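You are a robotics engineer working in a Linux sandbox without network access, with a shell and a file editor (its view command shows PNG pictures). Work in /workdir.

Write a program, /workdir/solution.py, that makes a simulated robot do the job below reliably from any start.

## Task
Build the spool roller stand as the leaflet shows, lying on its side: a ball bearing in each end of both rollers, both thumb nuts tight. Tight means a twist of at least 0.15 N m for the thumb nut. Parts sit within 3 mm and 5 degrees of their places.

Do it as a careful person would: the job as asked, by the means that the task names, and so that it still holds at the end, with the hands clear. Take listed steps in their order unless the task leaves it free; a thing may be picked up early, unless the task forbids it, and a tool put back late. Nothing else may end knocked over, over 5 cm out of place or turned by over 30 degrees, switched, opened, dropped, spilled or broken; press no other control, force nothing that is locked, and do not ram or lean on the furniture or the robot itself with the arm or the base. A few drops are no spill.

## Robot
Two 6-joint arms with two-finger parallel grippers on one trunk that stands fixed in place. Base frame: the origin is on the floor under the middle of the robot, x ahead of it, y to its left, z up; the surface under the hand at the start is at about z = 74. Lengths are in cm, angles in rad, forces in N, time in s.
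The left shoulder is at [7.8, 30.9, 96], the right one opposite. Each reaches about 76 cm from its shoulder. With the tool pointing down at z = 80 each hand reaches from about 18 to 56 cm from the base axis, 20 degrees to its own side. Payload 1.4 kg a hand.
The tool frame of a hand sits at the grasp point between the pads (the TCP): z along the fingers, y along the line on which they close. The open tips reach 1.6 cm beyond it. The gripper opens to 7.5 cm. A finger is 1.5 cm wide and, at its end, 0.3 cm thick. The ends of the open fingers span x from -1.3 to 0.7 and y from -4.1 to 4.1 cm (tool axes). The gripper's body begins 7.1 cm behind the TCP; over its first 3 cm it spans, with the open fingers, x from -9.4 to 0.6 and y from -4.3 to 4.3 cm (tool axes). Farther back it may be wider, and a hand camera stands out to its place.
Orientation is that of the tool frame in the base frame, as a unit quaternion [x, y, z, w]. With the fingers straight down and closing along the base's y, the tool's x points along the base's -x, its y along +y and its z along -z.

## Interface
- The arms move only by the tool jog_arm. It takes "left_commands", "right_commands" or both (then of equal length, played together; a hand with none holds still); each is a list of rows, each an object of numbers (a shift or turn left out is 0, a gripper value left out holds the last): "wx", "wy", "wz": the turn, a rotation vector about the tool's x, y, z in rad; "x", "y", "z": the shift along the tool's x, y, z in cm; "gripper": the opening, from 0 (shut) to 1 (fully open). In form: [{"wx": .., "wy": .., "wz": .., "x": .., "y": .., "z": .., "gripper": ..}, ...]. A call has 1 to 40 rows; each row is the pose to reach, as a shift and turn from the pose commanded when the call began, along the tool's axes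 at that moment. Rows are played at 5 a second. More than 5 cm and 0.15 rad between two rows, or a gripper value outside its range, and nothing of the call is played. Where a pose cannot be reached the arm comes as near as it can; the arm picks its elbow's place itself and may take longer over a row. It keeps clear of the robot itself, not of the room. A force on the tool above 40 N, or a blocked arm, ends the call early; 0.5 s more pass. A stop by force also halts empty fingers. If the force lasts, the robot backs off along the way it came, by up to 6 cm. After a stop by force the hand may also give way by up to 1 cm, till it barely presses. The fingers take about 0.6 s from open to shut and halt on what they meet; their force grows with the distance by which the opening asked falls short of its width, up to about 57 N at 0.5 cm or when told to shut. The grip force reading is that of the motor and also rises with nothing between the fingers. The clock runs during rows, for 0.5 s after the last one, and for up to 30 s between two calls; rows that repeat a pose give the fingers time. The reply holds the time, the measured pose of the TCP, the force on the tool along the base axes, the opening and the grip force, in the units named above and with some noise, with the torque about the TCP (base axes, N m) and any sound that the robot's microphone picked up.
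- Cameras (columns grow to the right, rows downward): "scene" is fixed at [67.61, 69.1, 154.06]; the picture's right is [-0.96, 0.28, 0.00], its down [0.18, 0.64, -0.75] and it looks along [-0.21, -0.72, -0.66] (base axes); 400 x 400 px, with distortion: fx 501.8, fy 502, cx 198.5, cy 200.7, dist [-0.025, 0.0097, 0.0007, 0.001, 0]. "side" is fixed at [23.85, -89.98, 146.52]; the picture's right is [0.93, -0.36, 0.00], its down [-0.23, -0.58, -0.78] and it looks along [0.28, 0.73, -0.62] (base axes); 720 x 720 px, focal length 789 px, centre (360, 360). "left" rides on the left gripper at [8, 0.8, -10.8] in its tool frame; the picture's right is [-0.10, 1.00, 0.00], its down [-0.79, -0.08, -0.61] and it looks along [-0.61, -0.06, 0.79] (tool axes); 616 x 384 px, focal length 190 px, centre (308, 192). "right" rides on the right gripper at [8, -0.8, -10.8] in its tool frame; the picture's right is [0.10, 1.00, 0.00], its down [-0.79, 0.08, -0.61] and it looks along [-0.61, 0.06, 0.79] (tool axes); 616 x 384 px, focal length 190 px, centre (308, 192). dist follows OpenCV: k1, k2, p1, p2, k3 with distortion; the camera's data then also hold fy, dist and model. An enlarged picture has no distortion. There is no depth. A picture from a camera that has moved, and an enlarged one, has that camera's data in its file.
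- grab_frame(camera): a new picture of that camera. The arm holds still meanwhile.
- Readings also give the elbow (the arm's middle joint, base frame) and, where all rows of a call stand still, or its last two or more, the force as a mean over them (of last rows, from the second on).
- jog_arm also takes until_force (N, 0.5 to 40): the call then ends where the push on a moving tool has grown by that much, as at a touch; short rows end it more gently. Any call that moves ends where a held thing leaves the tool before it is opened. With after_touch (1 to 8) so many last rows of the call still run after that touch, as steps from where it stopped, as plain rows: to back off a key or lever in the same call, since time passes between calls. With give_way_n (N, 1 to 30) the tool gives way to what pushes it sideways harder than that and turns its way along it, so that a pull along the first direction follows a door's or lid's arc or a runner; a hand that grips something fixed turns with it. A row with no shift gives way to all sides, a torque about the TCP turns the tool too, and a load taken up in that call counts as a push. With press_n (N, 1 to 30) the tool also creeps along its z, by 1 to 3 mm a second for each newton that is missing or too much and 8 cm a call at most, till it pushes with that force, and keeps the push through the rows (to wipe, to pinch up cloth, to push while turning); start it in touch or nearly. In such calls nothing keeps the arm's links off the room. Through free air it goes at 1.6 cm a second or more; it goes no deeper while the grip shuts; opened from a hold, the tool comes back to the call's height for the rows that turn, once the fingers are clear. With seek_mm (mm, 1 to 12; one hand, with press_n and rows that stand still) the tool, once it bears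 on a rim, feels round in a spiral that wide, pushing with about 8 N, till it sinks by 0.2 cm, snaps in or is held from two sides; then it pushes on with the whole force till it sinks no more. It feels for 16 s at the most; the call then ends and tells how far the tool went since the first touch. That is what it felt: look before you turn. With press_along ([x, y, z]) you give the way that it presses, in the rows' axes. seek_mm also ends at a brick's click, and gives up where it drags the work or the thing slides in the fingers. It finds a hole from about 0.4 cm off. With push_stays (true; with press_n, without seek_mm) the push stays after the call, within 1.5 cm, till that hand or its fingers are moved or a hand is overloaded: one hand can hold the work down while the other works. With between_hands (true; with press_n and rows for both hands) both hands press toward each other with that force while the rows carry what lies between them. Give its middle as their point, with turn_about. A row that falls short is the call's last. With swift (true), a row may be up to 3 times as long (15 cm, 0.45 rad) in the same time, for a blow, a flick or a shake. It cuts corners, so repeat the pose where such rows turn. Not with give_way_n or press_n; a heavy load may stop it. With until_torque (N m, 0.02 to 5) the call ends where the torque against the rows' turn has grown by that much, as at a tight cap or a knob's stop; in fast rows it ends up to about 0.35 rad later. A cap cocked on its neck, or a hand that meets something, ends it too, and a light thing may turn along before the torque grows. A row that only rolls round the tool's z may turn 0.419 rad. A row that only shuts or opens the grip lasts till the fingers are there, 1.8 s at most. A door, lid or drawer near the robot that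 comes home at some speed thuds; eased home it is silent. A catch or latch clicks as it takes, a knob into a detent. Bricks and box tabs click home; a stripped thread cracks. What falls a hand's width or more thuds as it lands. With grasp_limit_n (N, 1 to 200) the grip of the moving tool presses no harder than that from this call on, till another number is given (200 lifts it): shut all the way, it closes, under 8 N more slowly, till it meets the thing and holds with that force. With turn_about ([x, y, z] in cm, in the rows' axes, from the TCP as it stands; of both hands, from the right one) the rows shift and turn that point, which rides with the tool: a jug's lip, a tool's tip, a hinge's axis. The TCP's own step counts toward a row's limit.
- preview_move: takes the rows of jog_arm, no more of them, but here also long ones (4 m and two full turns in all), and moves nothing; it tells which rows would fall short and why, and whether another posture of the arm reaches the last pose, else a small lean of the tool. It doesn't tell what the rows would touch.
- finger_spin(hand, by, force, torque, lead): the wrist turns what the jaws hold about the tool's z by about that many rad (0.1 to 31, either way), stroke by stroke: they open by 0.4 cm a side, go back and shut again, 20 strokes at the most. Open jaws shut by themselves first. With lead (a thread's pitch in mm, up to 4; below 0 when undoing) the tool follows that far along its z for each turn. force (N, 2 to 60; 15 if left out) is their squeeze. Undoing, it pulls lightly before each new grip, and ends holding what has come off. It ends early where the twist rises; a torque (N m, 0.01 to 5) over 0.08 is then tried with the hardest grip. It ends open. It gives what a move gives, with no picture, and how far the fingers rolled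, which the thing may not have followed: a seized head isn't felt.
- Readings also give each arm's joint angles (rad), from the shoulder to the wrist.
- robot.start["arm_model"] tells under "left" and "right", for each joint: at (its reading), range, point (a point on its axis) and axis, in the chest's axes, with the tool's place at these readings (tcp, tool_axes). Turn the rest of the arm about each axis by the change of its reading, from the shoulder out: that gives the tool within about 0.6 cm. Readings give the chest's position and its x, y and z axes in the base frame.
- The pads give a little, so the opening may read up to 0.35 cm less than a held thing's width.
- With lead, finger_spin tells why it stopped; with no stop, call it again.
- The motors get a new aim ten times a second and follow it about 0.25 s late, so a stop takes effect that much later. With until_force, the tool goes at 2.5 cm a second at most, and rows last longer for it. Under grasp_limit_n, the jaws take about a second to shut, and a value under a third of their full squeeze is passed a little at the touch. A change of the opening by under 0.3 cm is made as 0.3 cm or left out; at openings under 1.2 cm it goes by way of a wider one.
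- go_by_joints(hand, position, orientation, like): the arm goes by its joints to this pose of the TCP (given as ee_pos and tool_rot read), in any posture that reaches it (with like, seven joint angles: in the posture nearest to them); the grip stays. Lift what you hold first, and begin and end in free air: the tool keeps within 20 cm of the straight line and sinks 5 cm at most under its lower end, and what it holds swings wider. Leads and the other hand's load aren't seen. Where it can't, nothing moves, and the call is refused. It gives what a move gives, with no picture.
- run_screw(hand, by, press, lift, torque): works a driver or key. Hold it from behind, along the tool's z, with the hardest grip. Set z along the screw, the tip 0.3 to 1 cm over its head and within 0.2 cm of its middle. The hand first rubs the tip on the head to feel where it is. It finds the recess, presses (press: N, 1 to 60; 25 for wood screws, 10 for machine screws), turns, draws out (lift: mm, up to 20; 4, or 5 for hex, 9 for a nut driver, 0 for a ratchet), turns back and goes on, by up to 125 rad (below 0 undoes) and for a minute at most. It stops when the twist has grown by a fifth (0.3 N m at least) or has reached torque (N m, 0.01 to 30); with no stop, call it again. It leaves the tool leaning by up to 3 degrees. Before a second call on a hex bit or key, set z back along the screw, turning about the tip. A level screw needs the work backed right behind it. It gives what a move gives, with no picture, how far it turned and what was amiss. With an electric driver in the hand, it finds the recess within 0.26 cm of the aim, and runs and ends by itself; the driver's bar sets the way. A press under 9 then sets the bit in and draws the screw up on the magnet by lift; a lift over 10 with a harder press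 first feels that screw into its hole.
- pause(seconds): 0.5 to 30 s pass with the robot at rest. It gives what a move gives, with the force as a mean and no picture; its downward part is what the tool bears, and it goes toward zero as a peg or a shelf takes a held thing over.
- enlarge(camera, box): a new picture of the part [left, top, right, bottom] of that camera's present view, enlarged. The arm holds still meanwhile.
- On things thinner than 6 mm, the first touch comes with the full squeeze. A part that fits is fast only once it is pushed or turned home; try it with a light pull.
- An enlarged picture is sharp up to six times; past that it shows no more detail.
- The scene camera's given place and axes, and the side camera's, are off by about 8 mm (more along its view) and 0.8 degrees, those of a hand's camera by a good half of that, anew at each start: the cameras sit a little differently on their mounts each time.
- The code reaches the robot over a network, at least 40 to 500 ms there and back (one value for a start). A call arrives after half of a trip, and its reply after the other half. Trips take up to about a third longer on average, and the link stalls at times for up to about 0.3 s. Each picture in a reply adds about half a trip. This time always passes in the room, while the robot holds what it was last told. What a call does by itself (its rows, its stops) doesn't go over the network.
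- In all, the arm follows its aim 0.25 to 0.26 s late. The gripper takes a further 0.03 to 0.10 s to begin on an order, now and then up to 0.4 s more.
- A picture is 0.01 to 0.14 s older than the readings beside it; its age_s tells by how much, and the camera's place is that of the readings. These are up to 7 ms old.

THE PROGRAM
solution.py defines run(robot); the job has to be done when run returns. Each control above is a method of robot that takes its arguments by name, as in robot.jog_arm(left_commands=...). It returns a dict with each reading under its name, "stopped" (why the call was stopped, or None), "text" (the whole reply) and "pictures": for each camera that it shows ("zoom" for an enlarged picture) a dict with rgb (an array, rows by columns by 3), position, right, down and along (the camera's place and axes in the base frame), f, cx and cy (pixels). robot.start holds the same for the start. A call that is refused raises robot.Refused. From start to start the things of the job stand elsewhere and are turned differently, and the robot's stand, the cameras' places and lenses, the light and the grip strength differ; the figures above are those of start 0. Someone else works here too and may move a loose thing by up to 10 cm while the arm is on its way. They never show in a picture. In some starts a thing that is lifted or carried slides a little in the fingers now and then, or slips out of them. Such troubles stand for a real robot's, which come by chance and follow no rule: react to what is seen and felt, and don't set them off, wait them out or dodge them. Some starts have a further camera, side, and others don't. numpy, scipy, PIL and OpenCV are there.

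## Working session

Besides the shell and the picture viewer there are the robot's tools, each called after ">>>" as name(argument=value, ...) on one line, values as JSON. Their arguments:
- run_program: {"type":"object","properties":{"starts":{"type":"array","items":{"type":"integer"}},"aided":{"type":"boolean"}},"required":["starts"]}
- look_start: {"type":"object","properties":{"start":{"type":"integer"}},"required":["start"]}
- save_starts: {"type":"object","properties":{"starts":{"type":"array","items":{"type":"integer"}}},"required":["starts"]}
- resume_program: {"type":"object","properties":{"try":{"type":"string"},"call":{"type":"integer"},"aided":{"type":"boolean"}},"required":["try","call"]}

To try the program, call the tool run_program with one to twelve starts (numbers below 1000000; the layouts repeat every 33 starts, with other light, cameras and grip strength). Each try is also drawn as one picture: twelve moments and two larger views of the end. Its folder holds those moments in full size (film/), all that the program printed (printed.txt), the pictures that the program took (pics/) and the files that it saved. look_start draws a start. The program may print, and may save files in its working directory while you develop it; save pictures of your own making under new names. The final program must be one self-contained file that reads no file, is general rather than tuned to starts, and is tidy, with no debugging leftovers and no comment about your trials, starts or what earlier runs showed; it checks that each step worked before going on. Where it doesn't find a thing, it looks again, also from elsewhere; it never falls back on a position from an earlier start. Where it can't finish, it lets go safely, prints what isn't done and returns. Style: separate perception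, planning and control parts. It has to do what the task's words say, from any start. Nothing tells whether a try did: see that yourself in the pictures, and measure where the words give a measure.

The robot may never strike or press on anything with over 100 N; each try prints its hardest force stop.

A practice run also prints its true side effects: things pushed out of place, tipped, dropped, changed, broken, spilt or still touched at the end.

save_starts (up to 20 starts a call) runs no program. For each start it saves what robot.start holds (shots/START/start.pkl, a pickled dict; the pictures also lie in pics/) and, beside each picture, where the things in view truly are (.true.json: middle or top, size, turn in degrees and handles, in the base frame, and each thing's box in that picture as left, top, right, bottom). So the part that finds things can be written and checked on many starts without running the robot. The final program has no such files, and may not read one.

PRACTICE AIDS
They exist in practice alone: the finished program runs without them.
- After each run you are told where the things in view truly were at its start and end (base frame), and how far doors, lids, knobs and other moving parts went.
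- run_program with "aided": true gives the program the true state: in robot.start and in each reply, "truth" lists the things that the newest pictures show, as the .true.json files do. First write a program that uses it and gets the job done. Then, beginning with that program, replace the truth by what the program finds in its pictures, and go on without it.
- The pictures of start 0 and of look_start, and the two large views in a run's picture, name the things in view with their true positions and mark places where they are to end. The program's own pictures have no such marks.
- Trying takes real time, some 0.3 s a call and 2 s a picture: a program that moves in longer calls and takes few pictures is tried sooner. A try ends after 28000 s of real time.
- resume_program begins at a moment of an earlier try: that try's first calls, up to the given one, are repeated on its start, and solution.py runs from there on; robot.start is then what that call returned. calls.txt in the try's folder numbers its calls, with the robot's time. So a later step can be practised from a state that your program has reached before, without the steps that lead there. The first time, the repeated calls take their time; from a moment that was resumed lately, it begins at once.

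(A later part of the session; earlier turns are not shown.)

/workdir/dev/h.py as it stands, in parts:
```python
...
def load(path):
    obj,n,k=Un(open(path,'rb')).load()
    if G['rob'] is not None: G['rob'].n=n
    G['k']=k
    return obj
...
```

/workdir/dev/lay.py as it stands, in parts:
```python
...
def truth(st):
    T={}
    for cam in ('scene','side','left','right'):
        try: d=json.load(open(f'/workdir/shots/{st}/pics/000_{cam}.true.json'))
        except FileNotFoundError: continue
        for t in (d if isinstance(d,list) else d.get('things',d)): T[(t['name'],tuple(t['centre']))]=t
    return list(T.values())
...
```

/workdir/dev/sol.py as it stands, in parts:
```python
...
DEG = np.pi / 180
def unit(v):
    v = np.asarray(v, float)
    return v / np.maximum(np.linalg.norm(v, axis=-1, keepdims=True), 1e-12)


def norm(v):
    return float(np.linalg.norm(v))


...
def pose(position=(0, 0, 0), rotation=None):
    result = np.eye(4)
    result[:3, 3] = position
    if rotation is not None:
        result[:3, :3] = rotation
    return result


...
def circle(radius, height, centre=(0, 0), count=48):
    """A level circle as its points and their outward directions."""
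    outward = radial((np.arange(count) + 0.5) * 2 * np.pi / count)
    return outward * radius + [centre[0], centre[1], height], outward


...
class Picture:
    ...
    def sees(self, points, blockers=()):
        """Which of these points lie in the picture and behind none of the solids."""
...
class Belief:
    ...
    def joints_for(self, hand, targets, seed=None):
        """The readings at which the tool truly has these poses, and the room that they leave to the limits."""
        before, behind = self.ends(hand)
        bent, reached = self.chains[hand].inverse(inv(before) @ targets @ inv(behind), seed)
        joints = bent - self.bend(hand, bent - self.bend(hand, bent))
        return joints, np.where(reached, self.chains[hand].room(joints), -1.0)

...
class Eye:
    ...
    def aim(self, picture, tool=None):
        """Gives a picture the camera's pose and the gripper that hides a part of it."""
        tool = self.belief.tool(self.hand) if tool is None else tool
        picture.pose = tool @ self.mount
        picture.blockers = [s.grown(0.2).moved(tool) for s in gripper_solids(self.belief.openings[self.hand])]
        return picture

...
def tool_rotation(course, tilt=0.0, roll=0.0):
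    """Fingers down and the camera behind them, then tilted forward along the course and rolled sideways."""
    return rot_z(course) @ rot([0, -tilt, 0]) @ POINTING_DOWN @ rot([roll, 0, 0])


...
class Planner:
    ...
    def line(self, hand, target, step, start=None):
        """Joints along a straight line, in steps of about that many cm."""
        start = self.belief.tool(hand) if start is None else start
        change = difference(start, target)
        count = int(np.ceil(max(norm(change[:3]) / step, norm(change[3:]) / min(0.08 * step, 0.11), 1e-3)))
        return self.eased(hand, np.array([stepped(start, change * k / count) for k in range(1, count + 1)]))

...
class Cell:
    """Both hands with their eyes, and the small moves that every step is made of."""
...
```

```bash
cd /workdir && cat dev/h.py dev/build.py dev/lay.py; echo ------; cat runs/023_start10/solution.py; echo ------; cat runs/024_start10/solution.py; echo -----; cat runs/021_start10/solution.py; echo ----; cat runs/017_start10/solution.py
```

```text
"""dev harness: overlays, logging, checkpoints, repl"""
import sys,os,time,pickle,traceback,glob,io,contextlib
import numpy as np, cv2
import sol as S
np.set_printoptions(precision=2,suppress=True,linewidth=200)
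class Rob:
    def __init__(s,r): s.r=r; s.start=r.start; s.n=0; s.t=0; s.truth={}; s.last=None; s.note(r.start)
    def note(s,rep):
        s.t=rep.get('t',s.t); s.last=rep
        if rep.get('truth'): s.tr=rep['truth']
    def __getattr__(s,k):
        f=getattr(s.r,k)
        if k=='Refused' or not callable(f): return f
        def g(**kw):
            s.n+=1; rep=f(**kw); s.note(rep)
            odd=[l for l in rep['text'].split('\n') if l.strip() and not l.startswith(('left_','right_','chest','t:','left joints allow','right joints allow','truth'))]
            if k not in('enlarge','grab_frame') and (odd or G.get('text')): print(f'   [{s.n}] {k}:',' | '.join(odd) if not G.get('text') else rep['text'].replace('\n',' | '))
            if rep.get('stopped'): print(f'   [{s.n}] {k} STOPPED:',rep['stopped'])
            return rep
        return g
G=dict(rob=None,k=0,save=True)
def base(pic):
    return np.clip(pic.rgb*165,0,255).astype(np.uint8)[...,::-1].copy()
def draw(im,pic,shape,where,blockers=(),col=None):
    m=S.measure_edges(shape,where,pic,0.05,blockers)
    if m is None: return im
    px=S.outline_in(pic,shape,where,blockers).pixels
    for o,f,p in zip(m[0],m[1],px):
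        c=col or ((0,255,0) if f and abs(o)<max(1,.4*m[-1][0]) else (255,0,255))
        cv2.circle(im,tuple(int(v) for v in np.round(p)),1,c,-1)
    return im
def pack(P): return dict(rgb=np.clip(P.rgb*150+.5,0,255).astype(np.uint8),pose=P.pose,f=P.f,centre=P.centre,blockers=P.blockers)
def unpack(d):
    p=d['pose']; P=S.Picture(dict(rgb=d['rgb'],position=p[:3,3],right=p[:3,0],down=p[:3,1],along=p[:3,2],f=d['f'],cx=d['centre'][0]+.5,cy=d['centre'][1]+.5),np.ones(3)/150)
    P.blockers=d['blockers']; return P
def loadfit(path):
    shape,pics,guess,doubt,blockers,F=Un(open(path,'rb')).load()
    return shape,[unpack(d) for d in pics],guess,doubt,blockers,F
_find=S.find_shape
def find(shape,pics,guess,doubt,blockers=(),*a,**k):
    F=_find(shape,pics,guess,doubt,blockers,*a,**k)
    rob=G['rob']; G['k']+=1
    d=S.difference(guess,F.pose)
    if G.get('verbose',True): print(f"   fit {G['k']:3d} [{rob.n}] {shape.name[:10]:10s} {F.matched.sum():3d}/{len(F.matched):3d} at {F.pose[:3,3]} d {d[:3]} {d[3:]/S.DEG} sd {np.sqrt(np.diag(doubt))[:3]}")
    if G.get('dump') and (G['dump']=='all' or not F.good()):
        os.makedirs('f',exist_ok=True)
        with open(f"f/{G['k']:03d}.pkl",'wb') as f: Pk(f).dump((shape,[pack(P) for P in pics],guess,doubt,blockers,F))
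    if G['save'] is True or (G['save']=='bad' and not F.good(0.7)):
        os.makedirs('f',exist_ok=True)
        for j,P in enumerate(pics):
            if P.f<200 and not G.get('wide'): continue
            cv2.imwrite(f"f/{G['k']:03d}{'_%d'%j if j else ''}_{shape.name.split()[0]}.jpg",draw(base(P),P,shape,F.pose,blockers))
    return F
S.find_shape=find
def wrap_robot(robot):
    G['rob']=Rob(robot); return G['rob']
class Pk(pickle.Pickler):
    def persistent_id(s,o):
        if isinstance(o,Rob): return 'rob'
        for k in ('SIDE_PLATE','AXLE_PLATE','BEARING','ROLLER','BRACE','NUT'):
            if o is getattr(S,k): return k
class Un(pickle.Unpickler):
    def persistent_load(s,k): return G['rob'] if k=='rob' else getattr(S,k)
def save(obj,name):
    with open(f'ck_{name}.pkl','wb') as f: Pk(f).dump((obj,G['rob'].n,G['k']))
    print(f"== checkpoint {name} call {G['rob'].n} t={G['rob'].t} cpu={time.process_time():.0f}")
def load(path):
    obj,n,k=Un(open(path,'rb')).load()
    if G['rob'] is not None: G['rob'].n=n
    G['k']=k
    return obj
def report(b,truth=None,votes={}):
    for t in b.things:
        e=''
        if truth:
            c=[u for u in truth if t.shape.name in u['name']]
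            if c:
                u=min(c,key=lambda u:np.hypot(*(np.array(u['centre'][:2])-t.place[:2]))); e=f"err {t.place[:2]-u['centre'][:2]} {S.wrap(S.heading(t.pose)/S.DEG-u['yaw'],180) if t.shape.symmetry else 0:.1f}"
        print(t.shape.name.ljust(12),t.place,'%.0f'%(S.heading(t.pose)/S.DEG),votes.get(t),e)
    for h in S.HANDS: print(h,(b.errors[h][:3]*1000).round(0).tolist(),b.errors[h][3:,:3].round(2).tolist(),(b.errors[h][3:,3:]*1000).round(0).tolist())
def repl(env,limit=900):
    t0=time.time()
    while time.time()-t0<limit:
        fs=sorted(glob.glob('/workdir/cmd/*.py'))
        if not fs: os.system('sleep 0.3'); continue
        code=open(fs[0]).read(); os.remove(fs[0]); out=io.StringIO()
        if code.strip()=='quit': return
        with contextlib.redirect_stdout(out):
            try: exec(code,env)
            except BaseException: print(traceback.format_exc())
        open(fs[0][:-3]+'.tmp','w').write(out.getvalue()); os.rename(fs[0][:-3]+'.tmp',fs[0][:-3]+'.out'); t0=time.time()
def tr(names,tag=''):
    out=[]
    for t in G['rob'].tr:
        if any(n in t['name'] for n in names): out.append(f"{t['name'].split()[-1] if 'plate' not in t['name'] else t['name']} {t['centre']} y{t['yaw']:.0f} t{t['tilt']} z{t['foot_top_z']}")
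    print('   TRUTH',tag,' | '.join(out))
def shot(name,cam='side',pts=None,r=9):
    """enlarged outside view"""
    rob=G['rob']; pics=rob.start['pictures'] if cam in rob.start.get('pictures',{}) else None
    os.makedirs('f',exist_ok=True); G['k']+=1
    d=G.setdefault('cam_'+cam,None) or rob.grab_frame(camera=cam)['pictures'][cam]; G['cam_'+cam]=d
    P=S.Picture(d,np.ones(3)); c=P.project(np.array(pts,float)); h=max(r*P.f/S.norm(P.pose[:3,3]-pts),P.size[0]/12)
    c=np.clip(c,h,P.size-h)
    im=rob.enlarge(camera=cam,box=[float(v) for v in np.r_[c-h,c+h]])['pictures']['zoom']['rgb']
    cv2.imwrite(f"f/{G['k']:03d}_{name}.jpg",im[...,::-1])
@contextlib.contextmanager
def logged():
    with open('log.txt','w',buffering=1) as f, contextlib.redirect_stdout(f):
        try: yield
        except Exception: print(traceback.format_exc())
    print(open('log.txt').read()[-100:])
import glob,sys
txt=''.join(open(f).read() for f in sorted(glob.glob('/workdir/src/*.py')))
open('/workdir/dev/sol.py','w').write(txt)
if len(sys.argv)>1: open('/workdir/solution.py','w').write(txt)
import sys,pickle,json; sys.path.insert(0,'/workdir/dev')
import sol as S, numpy as np, cv2
def truth(st):
    T={}
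    for cam in ('scene','side','left','right'):
        try: d=json.load(open(f'/workdir/shots/{st}/pics/000_{cam}.true.json'))
        except FileNotFoundError: continue
        for t in (d if isinstance(d,list) else d.get('things',d)): T[(t['name'],tuple(t['centre']))]=t
    return list(T.values())
if __name__=='__main__':
    ims=[]; k=2.6
    X,Y=np.meshgrid(np.arange(85,10,-1/k),np.arange(65,-65,-1/k),indexing='ij')
    for st in range(33):
        d=pickle.load(open(f'/workdir/shots/{st}/start.pkl','rb'))['pictures']['scene']
        P=S.Picture(d,np.ones(3)); px=P.project(np.stack([X,Y,X*0+74],-1)).astype(np.float32)
        im=cv2.remap(d['rgb'],px[...,0],px[...,1],cv2.INTER_LINEAR)[...,::-1].copy()
        f=lambda x,y:(int((65-y)*k),int((85-x)*k))
        for t in truth(st):
            c=np.array([[1,1],[1,-1],[-1,-1],[-1,1]])*np.array(t['size'][:2])/2@S.rot_z(t['yaw']*S.DEG)[:2,:2].T+t['centre'][:2]
            cv2.polylines(im,[np.array([f(*p) for p in c])],True,(0,0,255) if t['name']=='axle plate' else (0,255,0),1)
        for s in(1,-1): cv2.circle(im,f(6,30*s),int(45*k),(255,255,0),1)
        cv2.putText(im,str(st),(2,14),0,.5,(255,255,255),2); ims.append(im)
    ims+= [ims[0]*0]*3
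    cv2.imwrite('/workdir/view/x.png',np.vstack([np.hstack(ims[i:i+6]) for i in range(0,36,6)]))
------
import sys,os,pickle; sys.path.insert(0,'/workdir/dev')
import h as H, sol as S, numpy as np
from sol import *
def run(robot):
  with H.logged():
    rob=H.wrap_robot(robot); cell,F,seat,hand=H.load('/workdir/runs/021_start10/ck_nut.pkl'); b=cell.belief; stand=F.stand
    H.G.update(verbose=False,save='bad')
    arm=cell.arms[hand]; eye=cell.eyes[hand]; pl=cell.planner
    def axle(z): return apply(stand.pose,[seat.pose[0,3],0,z])
    def st(tag):
        r=arm.reply; print(tag,'J6 %.2f'%arm.joints[5],'F',r[hand+'_force'],'M',r[hand+'_moment'],'w',arm.width, 'tips',(apply(cell.tool(hand),[0,0,1.6])-axle(0)))
    course=arm.chain.bearing(axle(0)); R=1.4
    def tool_at(z,roll): return pinch(axle(z),course-roll,0,2.8,1).tool
    def turn(start,angle,step=0.13,sink=0,**kw):
        n=int(abs(angle)/step)+1; p=apply(start,[0.05,0,0])
        T=np.array([pose(p-UP*sink*k/n,rot_z(-angle*k/n))@pose(-p)@start for k in range(1,n+1)])
        return arm.follow(pl.eased(hand,T),arm.lag,**kw),T[-1]
    seat=replace(seat,pose=inv(stand.pose)@pose(axle(9.3),rot_z(course+R))@inv(pose(rotation=rot_z(heading(cell.tool(hand))-np.pi-heading(cell.tool(hand)@b.loads[hand].pose)))))
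    cell.travel(hand,F.above(hand,seat,seat.entry+1.0)); F.measure(hand,seat); F.line_up(hand,seat); st('lined')
    z=10.05; held=True
    for k in range(16):
        if held:
            start=shifted(cell.tool(hand),-UP*(F.offset(hand,seat)[2]-0.75))
        else:
            cell.nudge(hand,tool_at(z+0.5,-R)); st(' nudged')
            start=cell.tool(hand)
            arm.grip(2.9,1); arm.grip(0,4)
        low=shifted(start,-UP*0.6)
        cell.slide(hand,low,0.2); st(' pressed')
        ok,end=turn(low,2*R,sink=0.056,until_torque=0.3); st(' turned')
        if ok: cell.slide(hand,shifted(end,UP*0.6),0.3,start=end)
        else: print('stopped'); arm.lag=arm.lead; H.shot('stop',pts=axle(9),r=6); cell.slide(hand,shifted(cell.tool(hand),UP*0.2),0.3)
        st(' eased'); arm.grip(3.9,3); b.loads[hand]=None; held=False; z-=0.056
        cell.slide(hand,shifted(cell.tool(hand),UP*1.0),0.5)
        b.arm_pushed(hand); b.loosen(stand,0.3,0.2); print(eye.locate(stand),stand.place,heading(stand.pose)/DEG)
        H.tr(['nut','axle'],k)
        arm.arrive(np.vstack([pl.line(hand,tool_at(z+1.4,0),1.5),pl.line(hand,tool_at(z+1.4,-R),1.5,tool_at(z+1.4,0))]))
        b.loosen(stand,0.05,0.01); eye.locate(stand)
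        if k in (0,8): H.shot('k',pts=axle(9),r=6)
        if k==11: H.save((cell,F,seat,hand,z),'k11')
        if not ok: break
------
import sys,os,pickle,time; sys.path.insert(0,'/workdir/dev')
import h as H, sol as S, numpy as np
from sol import *
def run(robot):
  with H.logged():
    rob=H.wrap_robot(robot); cell,F,seat,hand,z=H.load('/workdir/runs/023_start10/ck_k11.pkl'); b=cell.belief; stand=F.stand
    H.G.update(verbose=False,save='bad'); pl=cell.planner
    arm=cell.arms[hand]; eye=cell.eyes[hand]; arm.lead=np.array([0.002,0.003,0.006,-0.011,0.008,0.01])
    def axle(z): return apply(stand.pose,[5.2,0,z])
    def st(tag,h=hand):
        r=cell.arms[h].reply; print(tag,'J6 %.3f'%cell.arms[h].joints[5],'F',r[h+'_force'],'M',r[h+'_moment'],'w',r[h+'_width'], 'tips',(apply(cell.tool(h),[0,0,1.6])-axle(0)),'otherF',r[OTHER[h]+'_force'],r[OTHER[h]+'_moment'])
    cell.park(hand)
    t=time.process_time(); cost,hold,sweep=pl.teamwork(stand.pose,1); print(cost,angle_between(hold.tool[:3,2],-UP)/DEG,sweep,time.process_time()-t)
    print(pl.teamwork(stand.pose,-1)[::2])
    o=OTHER[hand]
    cell.travel(o,shifted(stand.pose@hold.tool,UP*3.5),hold.opening); b.loosen(stand,0.2,0.02); print(cell.eyes[o].locate(stand))
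    cell.nudge(o,shifted(stand.pose@hold.tool,UP*2.6)); print(cell.eyes[o].locate(stand))
    cell.slide(o,shifted(cell.tool(o),UP*((stand.pose@hold.tool)[2,3]-cell.tool(o)[2,3])),0.5)
    cell.arms[o].grip(5.2,2); cell.arms[o].grip(0,4); st('held',o); b.loosen(stand,0.2,0.02)
    cell.travel(hand,nut_tool(axle(z+1.8),sweep.first,sweep.tilt),4.0); print(eye.locate(stand))
    H.shot('two',pts=axle(9),r=22); H.save((cell,F,sweep,hand,z),'two')
    limit=0.25
    for k in range(12):
        cell.nudge(hand,nut_tool(axle(z),sweep.first,sweep.tilt),gain=0.6); st(' nudged')
        start=cell.tool(hand); arm.grip(2.9,1); arm.grip(0,4)
        low=shifted(start,-UP*0.15); cell.slide(hand,low,0.2); st(' pressed')
        path,end=pl.arc(hand,low,axle(z),sweep.span,0.05)
        ok=arm.follow(path,arm.lag,until_torque=limit); st(' turned'); H.tr(['nut','axle'],k)
        if not ok:
            print(arm.reply['text']); arm.take_reply(rob.pause(seconds=0.6)); st(' paused'); arm.lag=arm.lead; limit+=0.15
        arm.grip(3.9,3); st(' open')
        cell.slide(hand,shifted(cell.tool(hand),UP*0.8),0.4)
        b.arm_pushed(hand); b.loosen(stand,0.2,0.03); print(eye.locate(stand),stand.place,heading(stand.pose)/DEG)
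        H.tr(['nut','axle'],k)
        cell.slide(hand,nut_tool(axle(z+0.9),sweep.first,sweep.tilt),1.5)
        b.loosen(stand,0.05,0.01); eye.locate(stand)
        if limit>1: break
-----
import sys,os,pickle; sys.path.insert(0,'/workdir/dev')
import h as H, sol as S, numpy as np
def run(robot):
  with H.logged():
    rob=H.wrap_robot(robot); cell,F=H.load('/workdir/runs/017_start10/ck_step5.pkl'); b=cell.belief; stand=F.stand
    H.G['dump']='all'
    for a in cell.arms.values(): a.lag=a.lead
    seat=S.seated(S.SIDE_PLATE,0,8.5,10.15,-.1)
    nm=seat.shape.name
    hand,hold,thing=F.plan(b.all(seat.shape),seat); cell.park(S.OTHER[hand])
    F.pick(hand,thing,hold)
    seat=F.turned_seat(hand,seat)
    F.insert(hand,seat)
    F.let_go(hand); F.record(seat)
    cell.slide(hand,cell.planner.lifted(hand,cell.tool(hand)),1.2)
    b.loosen(stand,0.3,0.03); cell.eyes[hand].locate(stand); H.tr([nm,'axle']); H.shot('done',pts=stand.place+[0,0,6])
    H.save((cell,F),'plate')
    seat=S.seated(S.NUT,5.2,9.3,10.15,0.7)
    holds=[h for h in S.HOLDS[S.NUT] if h.cost==0]
    goal=stand.pose@seat.pose
    cost,hand,hold,thing=min((cell.planner.transfer(t,goal,(0,3),holds)+(t,) for t in b.all(S.NUT)),key=lambda p:p[0])
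    print(cost,hand); cell.park(S.OTHER[hand])
    F.pick(hand,thing,hold)
    seat=F.turned_seat(hand,seat)
    F.approach(hand,seat); F.line_up(hand,seat)
    H.tr(['nut','axle']); H.shot('nut',pts=stand.place+[0,0,9],r=7)
    H.save((cell,F,seat,hand),'nut')
----
import sys,os,pickle; sys.path.insert(0,'/workdir/dev')
import h as H, sol as S, numpy as np
def run(robot):
  with H.logged():
    rob=H.wrap_robot(robot); cell,F=H.load('/workdir/runs/013_start10/ck_step1.pkl'); b=cell.belief; stand=F.stand
    for a in cell.arms.values(): a.lead=np.array([0.001, 0.003, 0.006, -0.011, 0.006, 0.01])
    for k,seat in enumerate([S.seated(S.BRACE,0,0.1,0.8,-.1),S.seated(S.ROLLER,-5.2,1.0,10.15,-.1),S.seated(S.ROLLER,5.2,1.0,10.15,-.1),
                 S.seated(S.BEARING,-5.2,7.7,10.15,0.75),S.seated(S.BEARING,5.2,7.7,10.15,0.75),S.seated(S.SIDE_PLATE,0,8.5,10.15,-.1)]):
        H.save((cell,F),'step%d'%k)
        nm=seat.shape.name
        hand,hold,thing=F.plan(b.all(seat.shape),seat); cell.park(S.OTHER[hand])
        F.pick(hand,thing,hold)
        seat=F.turned_seat(hand,seat)
        F.insert(hand,seat)
        F.let_go(hand); F.record(seat)
        cell.slide(hand,cell.planner.lifted(hand,cell.tool(hand)),1.2)
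        b.loosen(stand,0.3,0.03); cell.eyes[hand].locate(stand); H.tr([nm,'axle']); H.shot('done',pts=stand.place+[0,0,6])
    H.save((cell,F),'plate')
```

View /workdir/start0/pics/000_side.png

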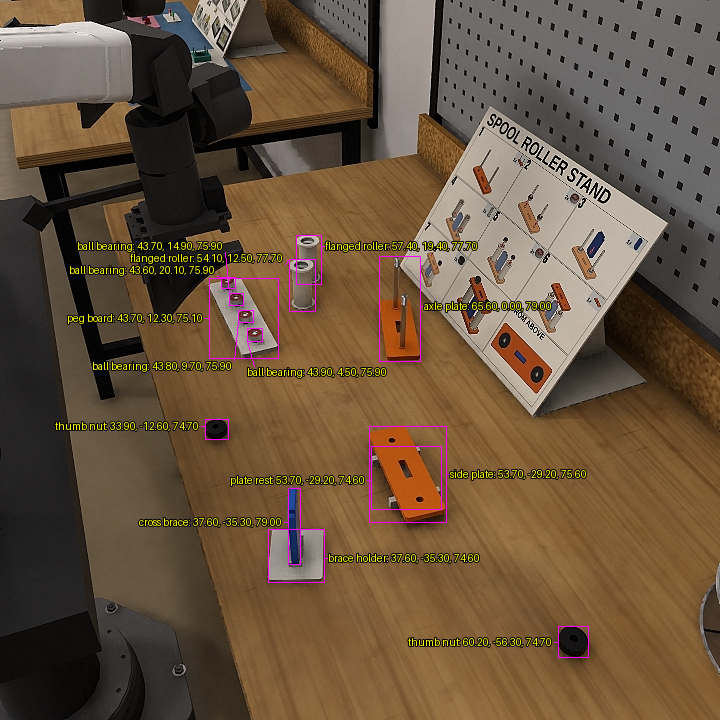

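```bash
cd /workdir && ls runs view | head -100; cat runs/009_start10/solution.py; cat shots/0/pics/000_side.true.json | head -c 5000
```

```text
runs:
003_start0
004_start4
005_start4
006_start4
007_start1
007_start19
007_start3
008_start10
009_start0
009_start10
009_start11
009_start21
009_start23
009_start28
009_start4
009_start8
010_start10
011_start10
012_start10
013_start10
014_start10
015_start10
016_start10
017_start10
018_start10
019_start10
020_start10
021_start10
022_start10
023_start10
024_start10

view:
a.png
a509.png
a515.png
a520.png
a525.png
b.png
br.png
d.png
d1.png
d2.png
d3.png
m_left_0.png
m_left_18.png
m_left_27.png
m_left_9.png
m_right_0.png
m_right_18.png
m_right_27.png
m_right_9.png
m_scene_0.png
m_scene_12.png
m_scene_24.png
n.png
r.png
s.png
s509.png
s515.png
s520.png
s525.png
tip.png
x.png
import sys,os,pickle; sys.path.insert(0,'/workdir/dev')
import h as H, sol as S, numpy as np, cv2
SH={'axle plate':S.AXLE_PLATE,'side plate':S.SIDE_PLATE,'cross brace':S.BRACE,'flanged roller':S.ROLLER,'ball bearing':S.BEARING,'thumb nut':S.NUT}
def run(robot):
    H.G['save']=False
    rob=H.wrap_robot(robot); cell=S.Cell(rob); b=cell.belief; data=[]
    full=os.getcwd().endswith(('start10','start4'))
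    for n,sh in SH.items():
        for t in robot.start['truth']:
            if t['name']==n: b.add(sh,S.pose([*t['centre'][:2],74+sh.rests[0]],S.rot_z(t['yaw']*S.DEG)),0.04,0.006)
    def keep(tag,hand,P):
        cell.eyes[hand].aim(P)
        data.append(dict(tag=tag,hand=hand,raw=rob.last['pictures'],gains=cell.eyes[hand].gains,pose=P.pose,joints=b.joints[hand],mount=cell.eyes[hand].mount,opening=b.openings[hand]))
    def wide(hand):
        eye=cell.eyes[hand]; P=eye.snap()
        for t in b.things:
            if t.shape not in(S.NUT,S.BEARING) and eye.share_in_view(t)>.7: eye.locate(t,[P])
        keep('wide',hand,P)
    for hand in('left','right'):
        cell.park('right' if hand=='left' else 'left'); side=S.SIDES[hand]; eye=cell.eyes[hand]
        for k,((x,y,z),course,tilt) in enumerate(S.Scout.VIEWS):
            cell.travel(hand,S.pose((x,side*y,z),S.tool_rotation(side*course*S.DEG,tilt*S.DEG)))
            if k==0: print('cal',eye.calibrate(),eye.mount[:3,3])
            wide(hand)
        if not full: continue
        for sh in ([S.AXLE_PLATE,S.ROLLER,S.BEARING] if hand=='left' else [S.SIDE_PLATE,S.BRACE,S.NUT]):
            t=min(b.all(sh),key=lambda t:abs(S.norm(t.place[:2]-[6,30*side])-38))
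            brg=b.chains[hand].bearing(t.place)
            for course,tilt,back in((0,25,0),(-50,10,0),(50,10,0),(0,0,-8),(10,48,1)):
                R=S.tool_rotation(brg+course*S.DEG,tilt*S.DEG); mid=t.place+S.UP*sh.height/2
                d=S.unit(R@[-(0.5+back*.05),0,1]); top=max(t.place[2]+sh.height+2.5,81)
                cam=mid-d*(17 if sh.height<2 and not isinstance(sh,S.Plate) else 24); T=S.pose(cam-R@eye.mount[:3,3],R); T[2,3]=max(T[2,3],top)
                if cell.planner.clearance(T,7.5,(cell.planner.obstacles()[0],np.zeros((0,3))))[1]<1.5 or cell.planner.clearance(T,7.5,(cell.planner.obstacles()[0],np.zeros((0,3))))[0]<1: T[2,3]=max(T[2,3],87.5)
                cell.travel(hand,T); wide(hand)
                P=eye.close_up(t); keep(sh.name,hand,P); eye.examine(t,[P])
                if sh is S.AXLE_PLATE:
                    for x in(-5,5): keep('tip',hand,eye.snap(S.apply(t.pose,[[x,0,10],[x,0,9]]),1))
                    keep('collar',hand,eye.snap(S.apply(t.pose,[[5,0,1],[0,0,1]]),2))
    H.report(b,robot.start['truth'])
    pickle.dump(dict(data=data,truth=robot.start['truth'],things=[(t.shape.name,t.pose) for t in b.things],start={k:v for k,v in robot.start.items()}),open('data.pkl','wb'))
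    cell.park('right'); H.save(cell,'survey')
{"time_s": 0.0, "things": [{"name": "axle plate", "centre": [65.6, 0.0, 79.0], "size": [15.0, 5.0, 10.1], "yaw": -108.0, "tilt": 0, "foot_top_z": [74.0, 84.1], "box": [379, 256, 420, 361]}, {"name": "ball bearing", "centre": [43.6, 20.1, 75.9], "size": [2.2, 2.2, 0.7], "yaw": -89.0, "tilt": 0, "foot_top_z": [75.6, 76.3], "box": [221, 277, 235, 288]}, {"name": "flanged roller", "centre": [54.1, 12.5, 77.7], "size": [3.8, 3.8, 7.4], "yaw": -86.0, "tilt": 0, "foot_top_z": [74.0, 81.4], "box": [289, 259, 315, 311]}, {"name": "ball bearing", "centre": [43.8, 9.7, 75.9], "size": [2.2, 2.2, 0.7], "yaw": -89.0, "tilt": 0, "foot_top_z": [75.6, 76.3], "box": [238, 310, 253, 322]}, {"name": "ball bearing", "centre": [43.7, 14.9, 75.9], "size": [2.2, 2.2, 0.7], "yaw": -89.0, "tilt": 0, "foot_top_z": [75.6, 76.3], "box": [229, 293, 243, 305]}, {"name": "flanged roller", "centre": [57.4, 19.4, 77.7], "size": [3.8, 3.8, 7.4], "yaw": 95.0, "tilt": 0, "foot_top_z": [74.0, 81.4], "box": [296, 235, 321, 284]}, {"name": "ball bearing", "centre": [43.9, 4.5, 75.9], "size": [2.2, 2.2, 0.7], "yaw": -89.0, "tilt": 0, "foot_top_z": [75.6, 76.3], "box": [247, 328, 262, 341]}, {"name": "cross brace", "centre": [37.6, -35.3, 79.0], "size": [4.2, 0.8, 9.1], "yaw": -110.0, "tilt": 0, "foot_top_z": [74.5, 83.6], "box": [288, 488, 300, 564]}, {"name": "side plate", "centre": [53.7, -29.2, 75.6], "size": [15.0, 5.0, 0.8], "yaw": -95.0, "tilt": 0, "foot_top_z": [75.2, 76.0], "box": [369, 426, 446, 522]}, {"name": "thumb nut", "centre": [33.9, -12.6, 74.7], "size": [2.8, 2.8, 1.4], "yaw": 112.0, "tilt": 0, "foot_top_z": [74.0, 75.4], "box": [205, 419, 228, 439]}, {"name": "thumb nut", "centre": [60.2, -56.3, 74.7], "size": [2.8, 2.8, 1.4], "yaw": -28.0, "tilt":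 0, "foot_top_z": [74.0, 75.4], "box": [558, 626, 588, 657]}, {"name": "brace holder", "centre": [37.6, -35.3, 74.6], "size": [7.0, 6.0, 1.2], "yaw": -110.0, "tilt": 0, "foot_top_z": [74.0, 75.2], "box": [268, 529, 324, 582]}, {"name": "plate rest", "centre": [53.7, -29.2, 74.6], "size": [11.0, 6.4, 1.2], "yaw": -95.0, "tilt": 0, "foot_top_z": [74.0, 75.2], "box": [371, 446, 441, 509]}, {"name": "peg board", "centre": [43.7, 12.3, 75.1], "size": [20.8, 5.6, 2.2], "yaw": -89.0, "tilt": 0, "foot_top_z": [74.0, 76.2], "box": [209, 278, 278, 358]}]}
```

```bash
cd /workdir && cat > dev/t10.py <<'E'
from lay import *
import collections
R=collections.defaultdict(list)
for st in range(33):
    for t in truth(st): R[t['name']].append((*t['centre'][:2],t['yaw'],st))
im=np.full((800,1400,3),255,np.uint8); k=9
f=lambda x,y:(int(700-y*k),int(800-x*k))
col={'axle plate':(0,0,255),'side plate':(0,140,255),'cross brace':(255,0,0),'flanged roller':(120,120,120),'thumb nut':(0,0,0),'ball bearing':(200,0,200)}
for n,v in R.items():
    v=np.array(v); d=np.minimum(np.hypot(v[:,0]-6,v[:,1]-30),np.hypot(v[:,0]-6,v[:,1]+30))
    print(n,len(v),v.min(0)[:3],v.max(0)[:3],'dist',d.min().round(),d.max().round())
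    if n in col:
        for x,y,a,st in v:
            cv2.circle(im,f(x,y),4,col[n],-1)
            if 'plate' in n:
                u=5.2*np.array([np.cos(a*S.DEG),np.sin(a*S.DEG)]); cv2.line(im,f(x-u[0],y-u[1]),f(x+u[0],y+u[1]),col[n],1); cv2.putText(im,str(int(st)),f(x,y),0,.45,col[n],1)
for s in(1,-1):
    for r in (45,55,65): cv2.circle(im,f(6,30*s),r*k,(255,200,0),1)
for x in range(20,90,10): cv2.putText(im,str(x),f(x,75),0,.5,(0,0,0),1)
for y in range(-70,80,10): cv2.putText(im,str(y),f(3,y),0,.5,(0,0,0),1)
cv2.imwrite('view/x.png',im)
E
cd dev && cd .. && PYTHONPATH=dev python3 dev/t10.py
```

```text
Traceback (most recent call last):
  File "/workdir/dev/t10.py", line 1, in <module>
    from lay import *
  File "/workdir/dev/lay.py", line 2, in <module>
    import sol as S, numpy as np, cv2
  File "/workdir/dev/sol.py", line 9, in <module>
    import cv2
ModuleNotFoundError: No module named 'cv2'
```

View /workdir/view/x.png

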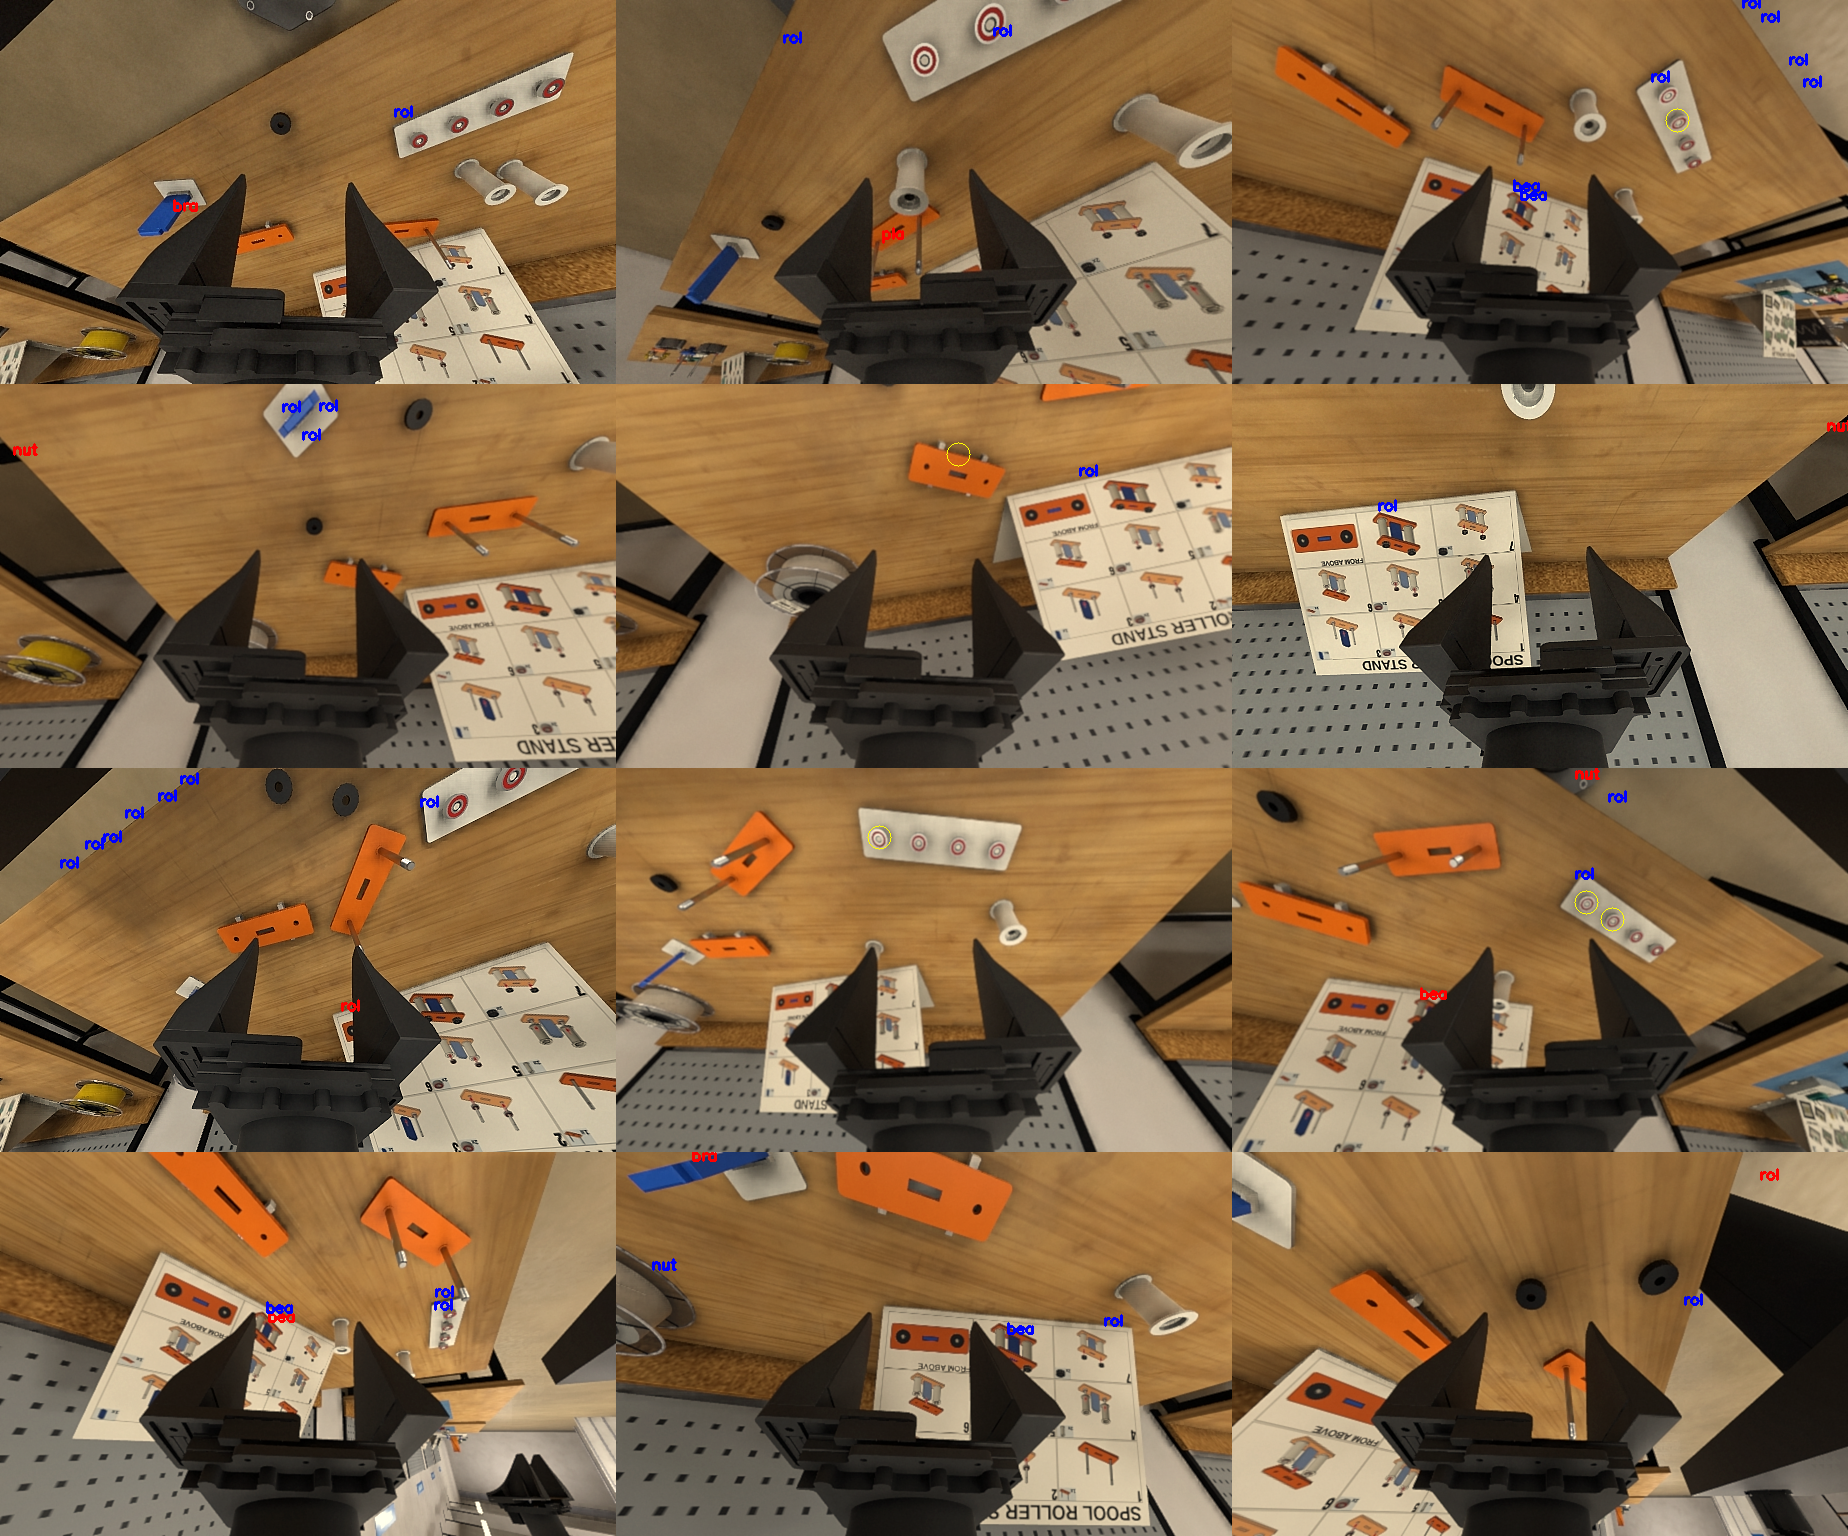

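```bash
cd /workdir && python3 dev/t10.py
```

```text
axle plate 33 [  26.1  -22.  -171. ] [ 65.6  27.1 168. ] dist 23.0 67.0
ball bearing 132 [  23.6    3.3 -108. ] [ 55.9  49.1 -58. ] dist 19.0 50.0
flanged roller 66 [  24.8   -1.8 -164. ] [ 66.9  54.4 178. ] dist 23.0 63.0
cross brace 33 [  27.6  -47.3 -126. ] [ 64.6 -11.1 -50. ] dist 22.0 61.0
side plate 33 [  37.2  -29.8 -129. ] [ 67.   -7.6 -58. ] dist 33.0 63.0
thumb nut 66 [  23.   -56.3 -179. ] [ 67.8  14.5 172. ] dist 18.0 62.0
brace holder 29 [  27.6  -47.3 -126. ] [ 59.  -11.1 -50. ] dist 22.0 54.0
plate rest 29 [  37.2  -29.8 -129. ] [ 57.4  -7.6 -58. ] dist 33.0 53.0
peg board 33 [  24.3   11.  -108. ] [ 51.9  42.4 -58. ] dist 21.0 48.0
leaflet 8 [  65.6  -10.4 -108. ] [ 72.4  17.8 -71. ] dist 63.0 68.0
```

View /workdir/view/x.png

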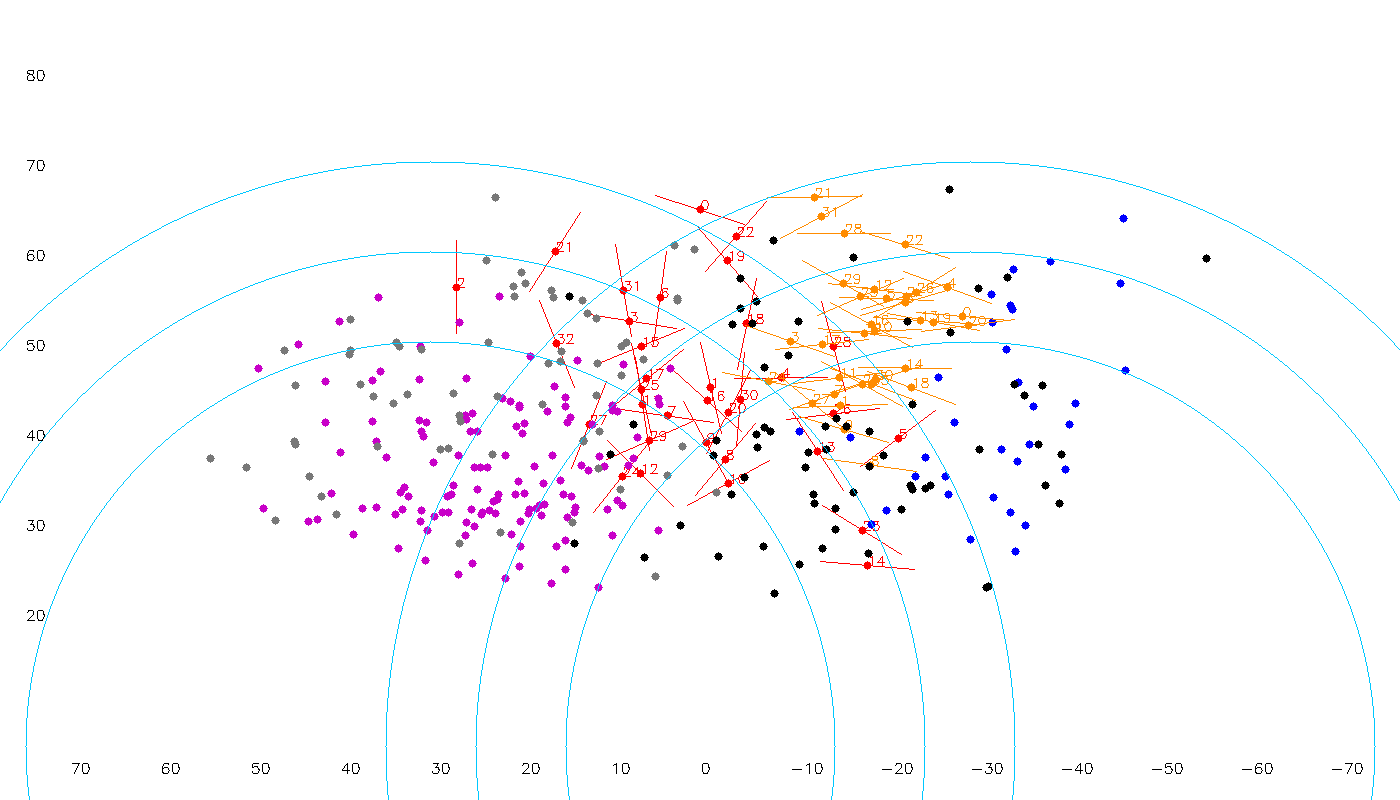

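```bash
cd /workdir && cat > dev/t11.py <<'E'
from lay import *
import itertools
from sol import *
start=pickle.load(open('shots/0/start.pkl','rb'))
class R: pass
r=R(); r.start=start
cell=Cell(r); eye=cell.eyes['left']; b=cell.belief
X,Y=np.meshgrid(np.arange(21,71,2.),np.arange(-10,60,2.),indexing='ij'); C=np.stack([X,Y,X*0+75],-1).reshape(-1,3)
C=C[np.hypot(C[:,0]-6,C[:,1]-30)<68]
def cover(v):
    (x,y,z),c,t=v; T=pose((x,y,z),tool_rotation(c*DEG,t*DEG))
    if b.joints_for('left',T)[1]<0.12: return None
    P=eye.aim(eye.frame,T); ok=np.ones(len(C),bool)
    for d in ((2.5,0,0),(-2.5,0,0),(0,2.5,0),(0,-2.5,0),(0,0,7)): ok&=P.sees(C+d)
    a=P.pose[:3,3]-C
    return ok&(np.linalg.norm(a,axis=1)<45)&(unit(a)[:,2]>0.58)
V=[((x,y,z),c,t) for x in (28,34,40,46,52) for y in (0,8,16,24,32,40,48) for z in (93,) for c in (-70,-45,-20,0,20,45,70) for t in (0,12,25)]
K={v:cover(v) for v in V}; K={v:k for v,k in K.items() if k is not None}; print(len(K))
def score(n): return (np.minimum(n,1)+0.5*np.minimum(n,2)+0.1*np.minimum(n,3)).mean()
for N in (4,5,6):
    sel=[]
    for it in range(N*4):
        if len(sel)==N: sel.pop(0)
        n=sum((K[v].astype(int) for v in sel),np.zeros(len(C),int))
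        sel.append(max(K,key=lambda v:score(n+K[v])))
    n=sum(K[v].astype(int) for v in sel); print(N,sel,(n>=1).mean(),(n>=2).mean(),C[n==0][:,:2].tolist()[:12])
E
python3 dev/t11.py
```

```text
594
4 [((46, 24, 93), -20, 0), ((40, 16, 93), 45, 0), ((46, 40, 93), 45, 0), ((28, 16, 93), 0, 0)] 0.94021101992966 0.5533411488862837 [[21.0, 44.0], [21.0, 46.0], [21.0, 48.0], [21.0, 50.0], [21.0, 52.0], [21.0, 54.0], [21.0, 56.0], [21.0, 58.0], [23.0, 46.0], [23.0, 48.0], [23.0, 50.0], [23.0, 52.0]]
5 [((40, 8, 93), -70, 0), ((40, 16, 93), 45, 0), ((46, 40, 93), 45, 0), ((28, 16, 93), 0, 0), ((46, 40, 93), 70, 12)] 0.9859320046893317 0.6998827667057445 [[21.0, 44.0], [39.0, 24.0], [39.0, 26.0], [39.0, 28.0], [41.0, 26.0], [41.0, 28.0], [41.0, 30.0], [43.0, 28.0], [45.0, 56.0], [45.0, 58.0], [67.0, 58.0], [69.0, 54.0]]
6 [((46, 24, 93), -45, 0), ((40, 16, 93), 45, 0), ((46, 40, 93), 45, 0), ((28, 16, 93), 0, 0), ((40, 48, 93), -70, 0), ((46, 8, 93), -45, 12)] 0.9917936694021102 0.854630715123095 [[21.0, 54.0], [21.0, 56.0], [21.0, 58.0], [47.0, -10.0], [47.0, -8.0], [67.0, 0.0], [69.0, 6.0]]
```

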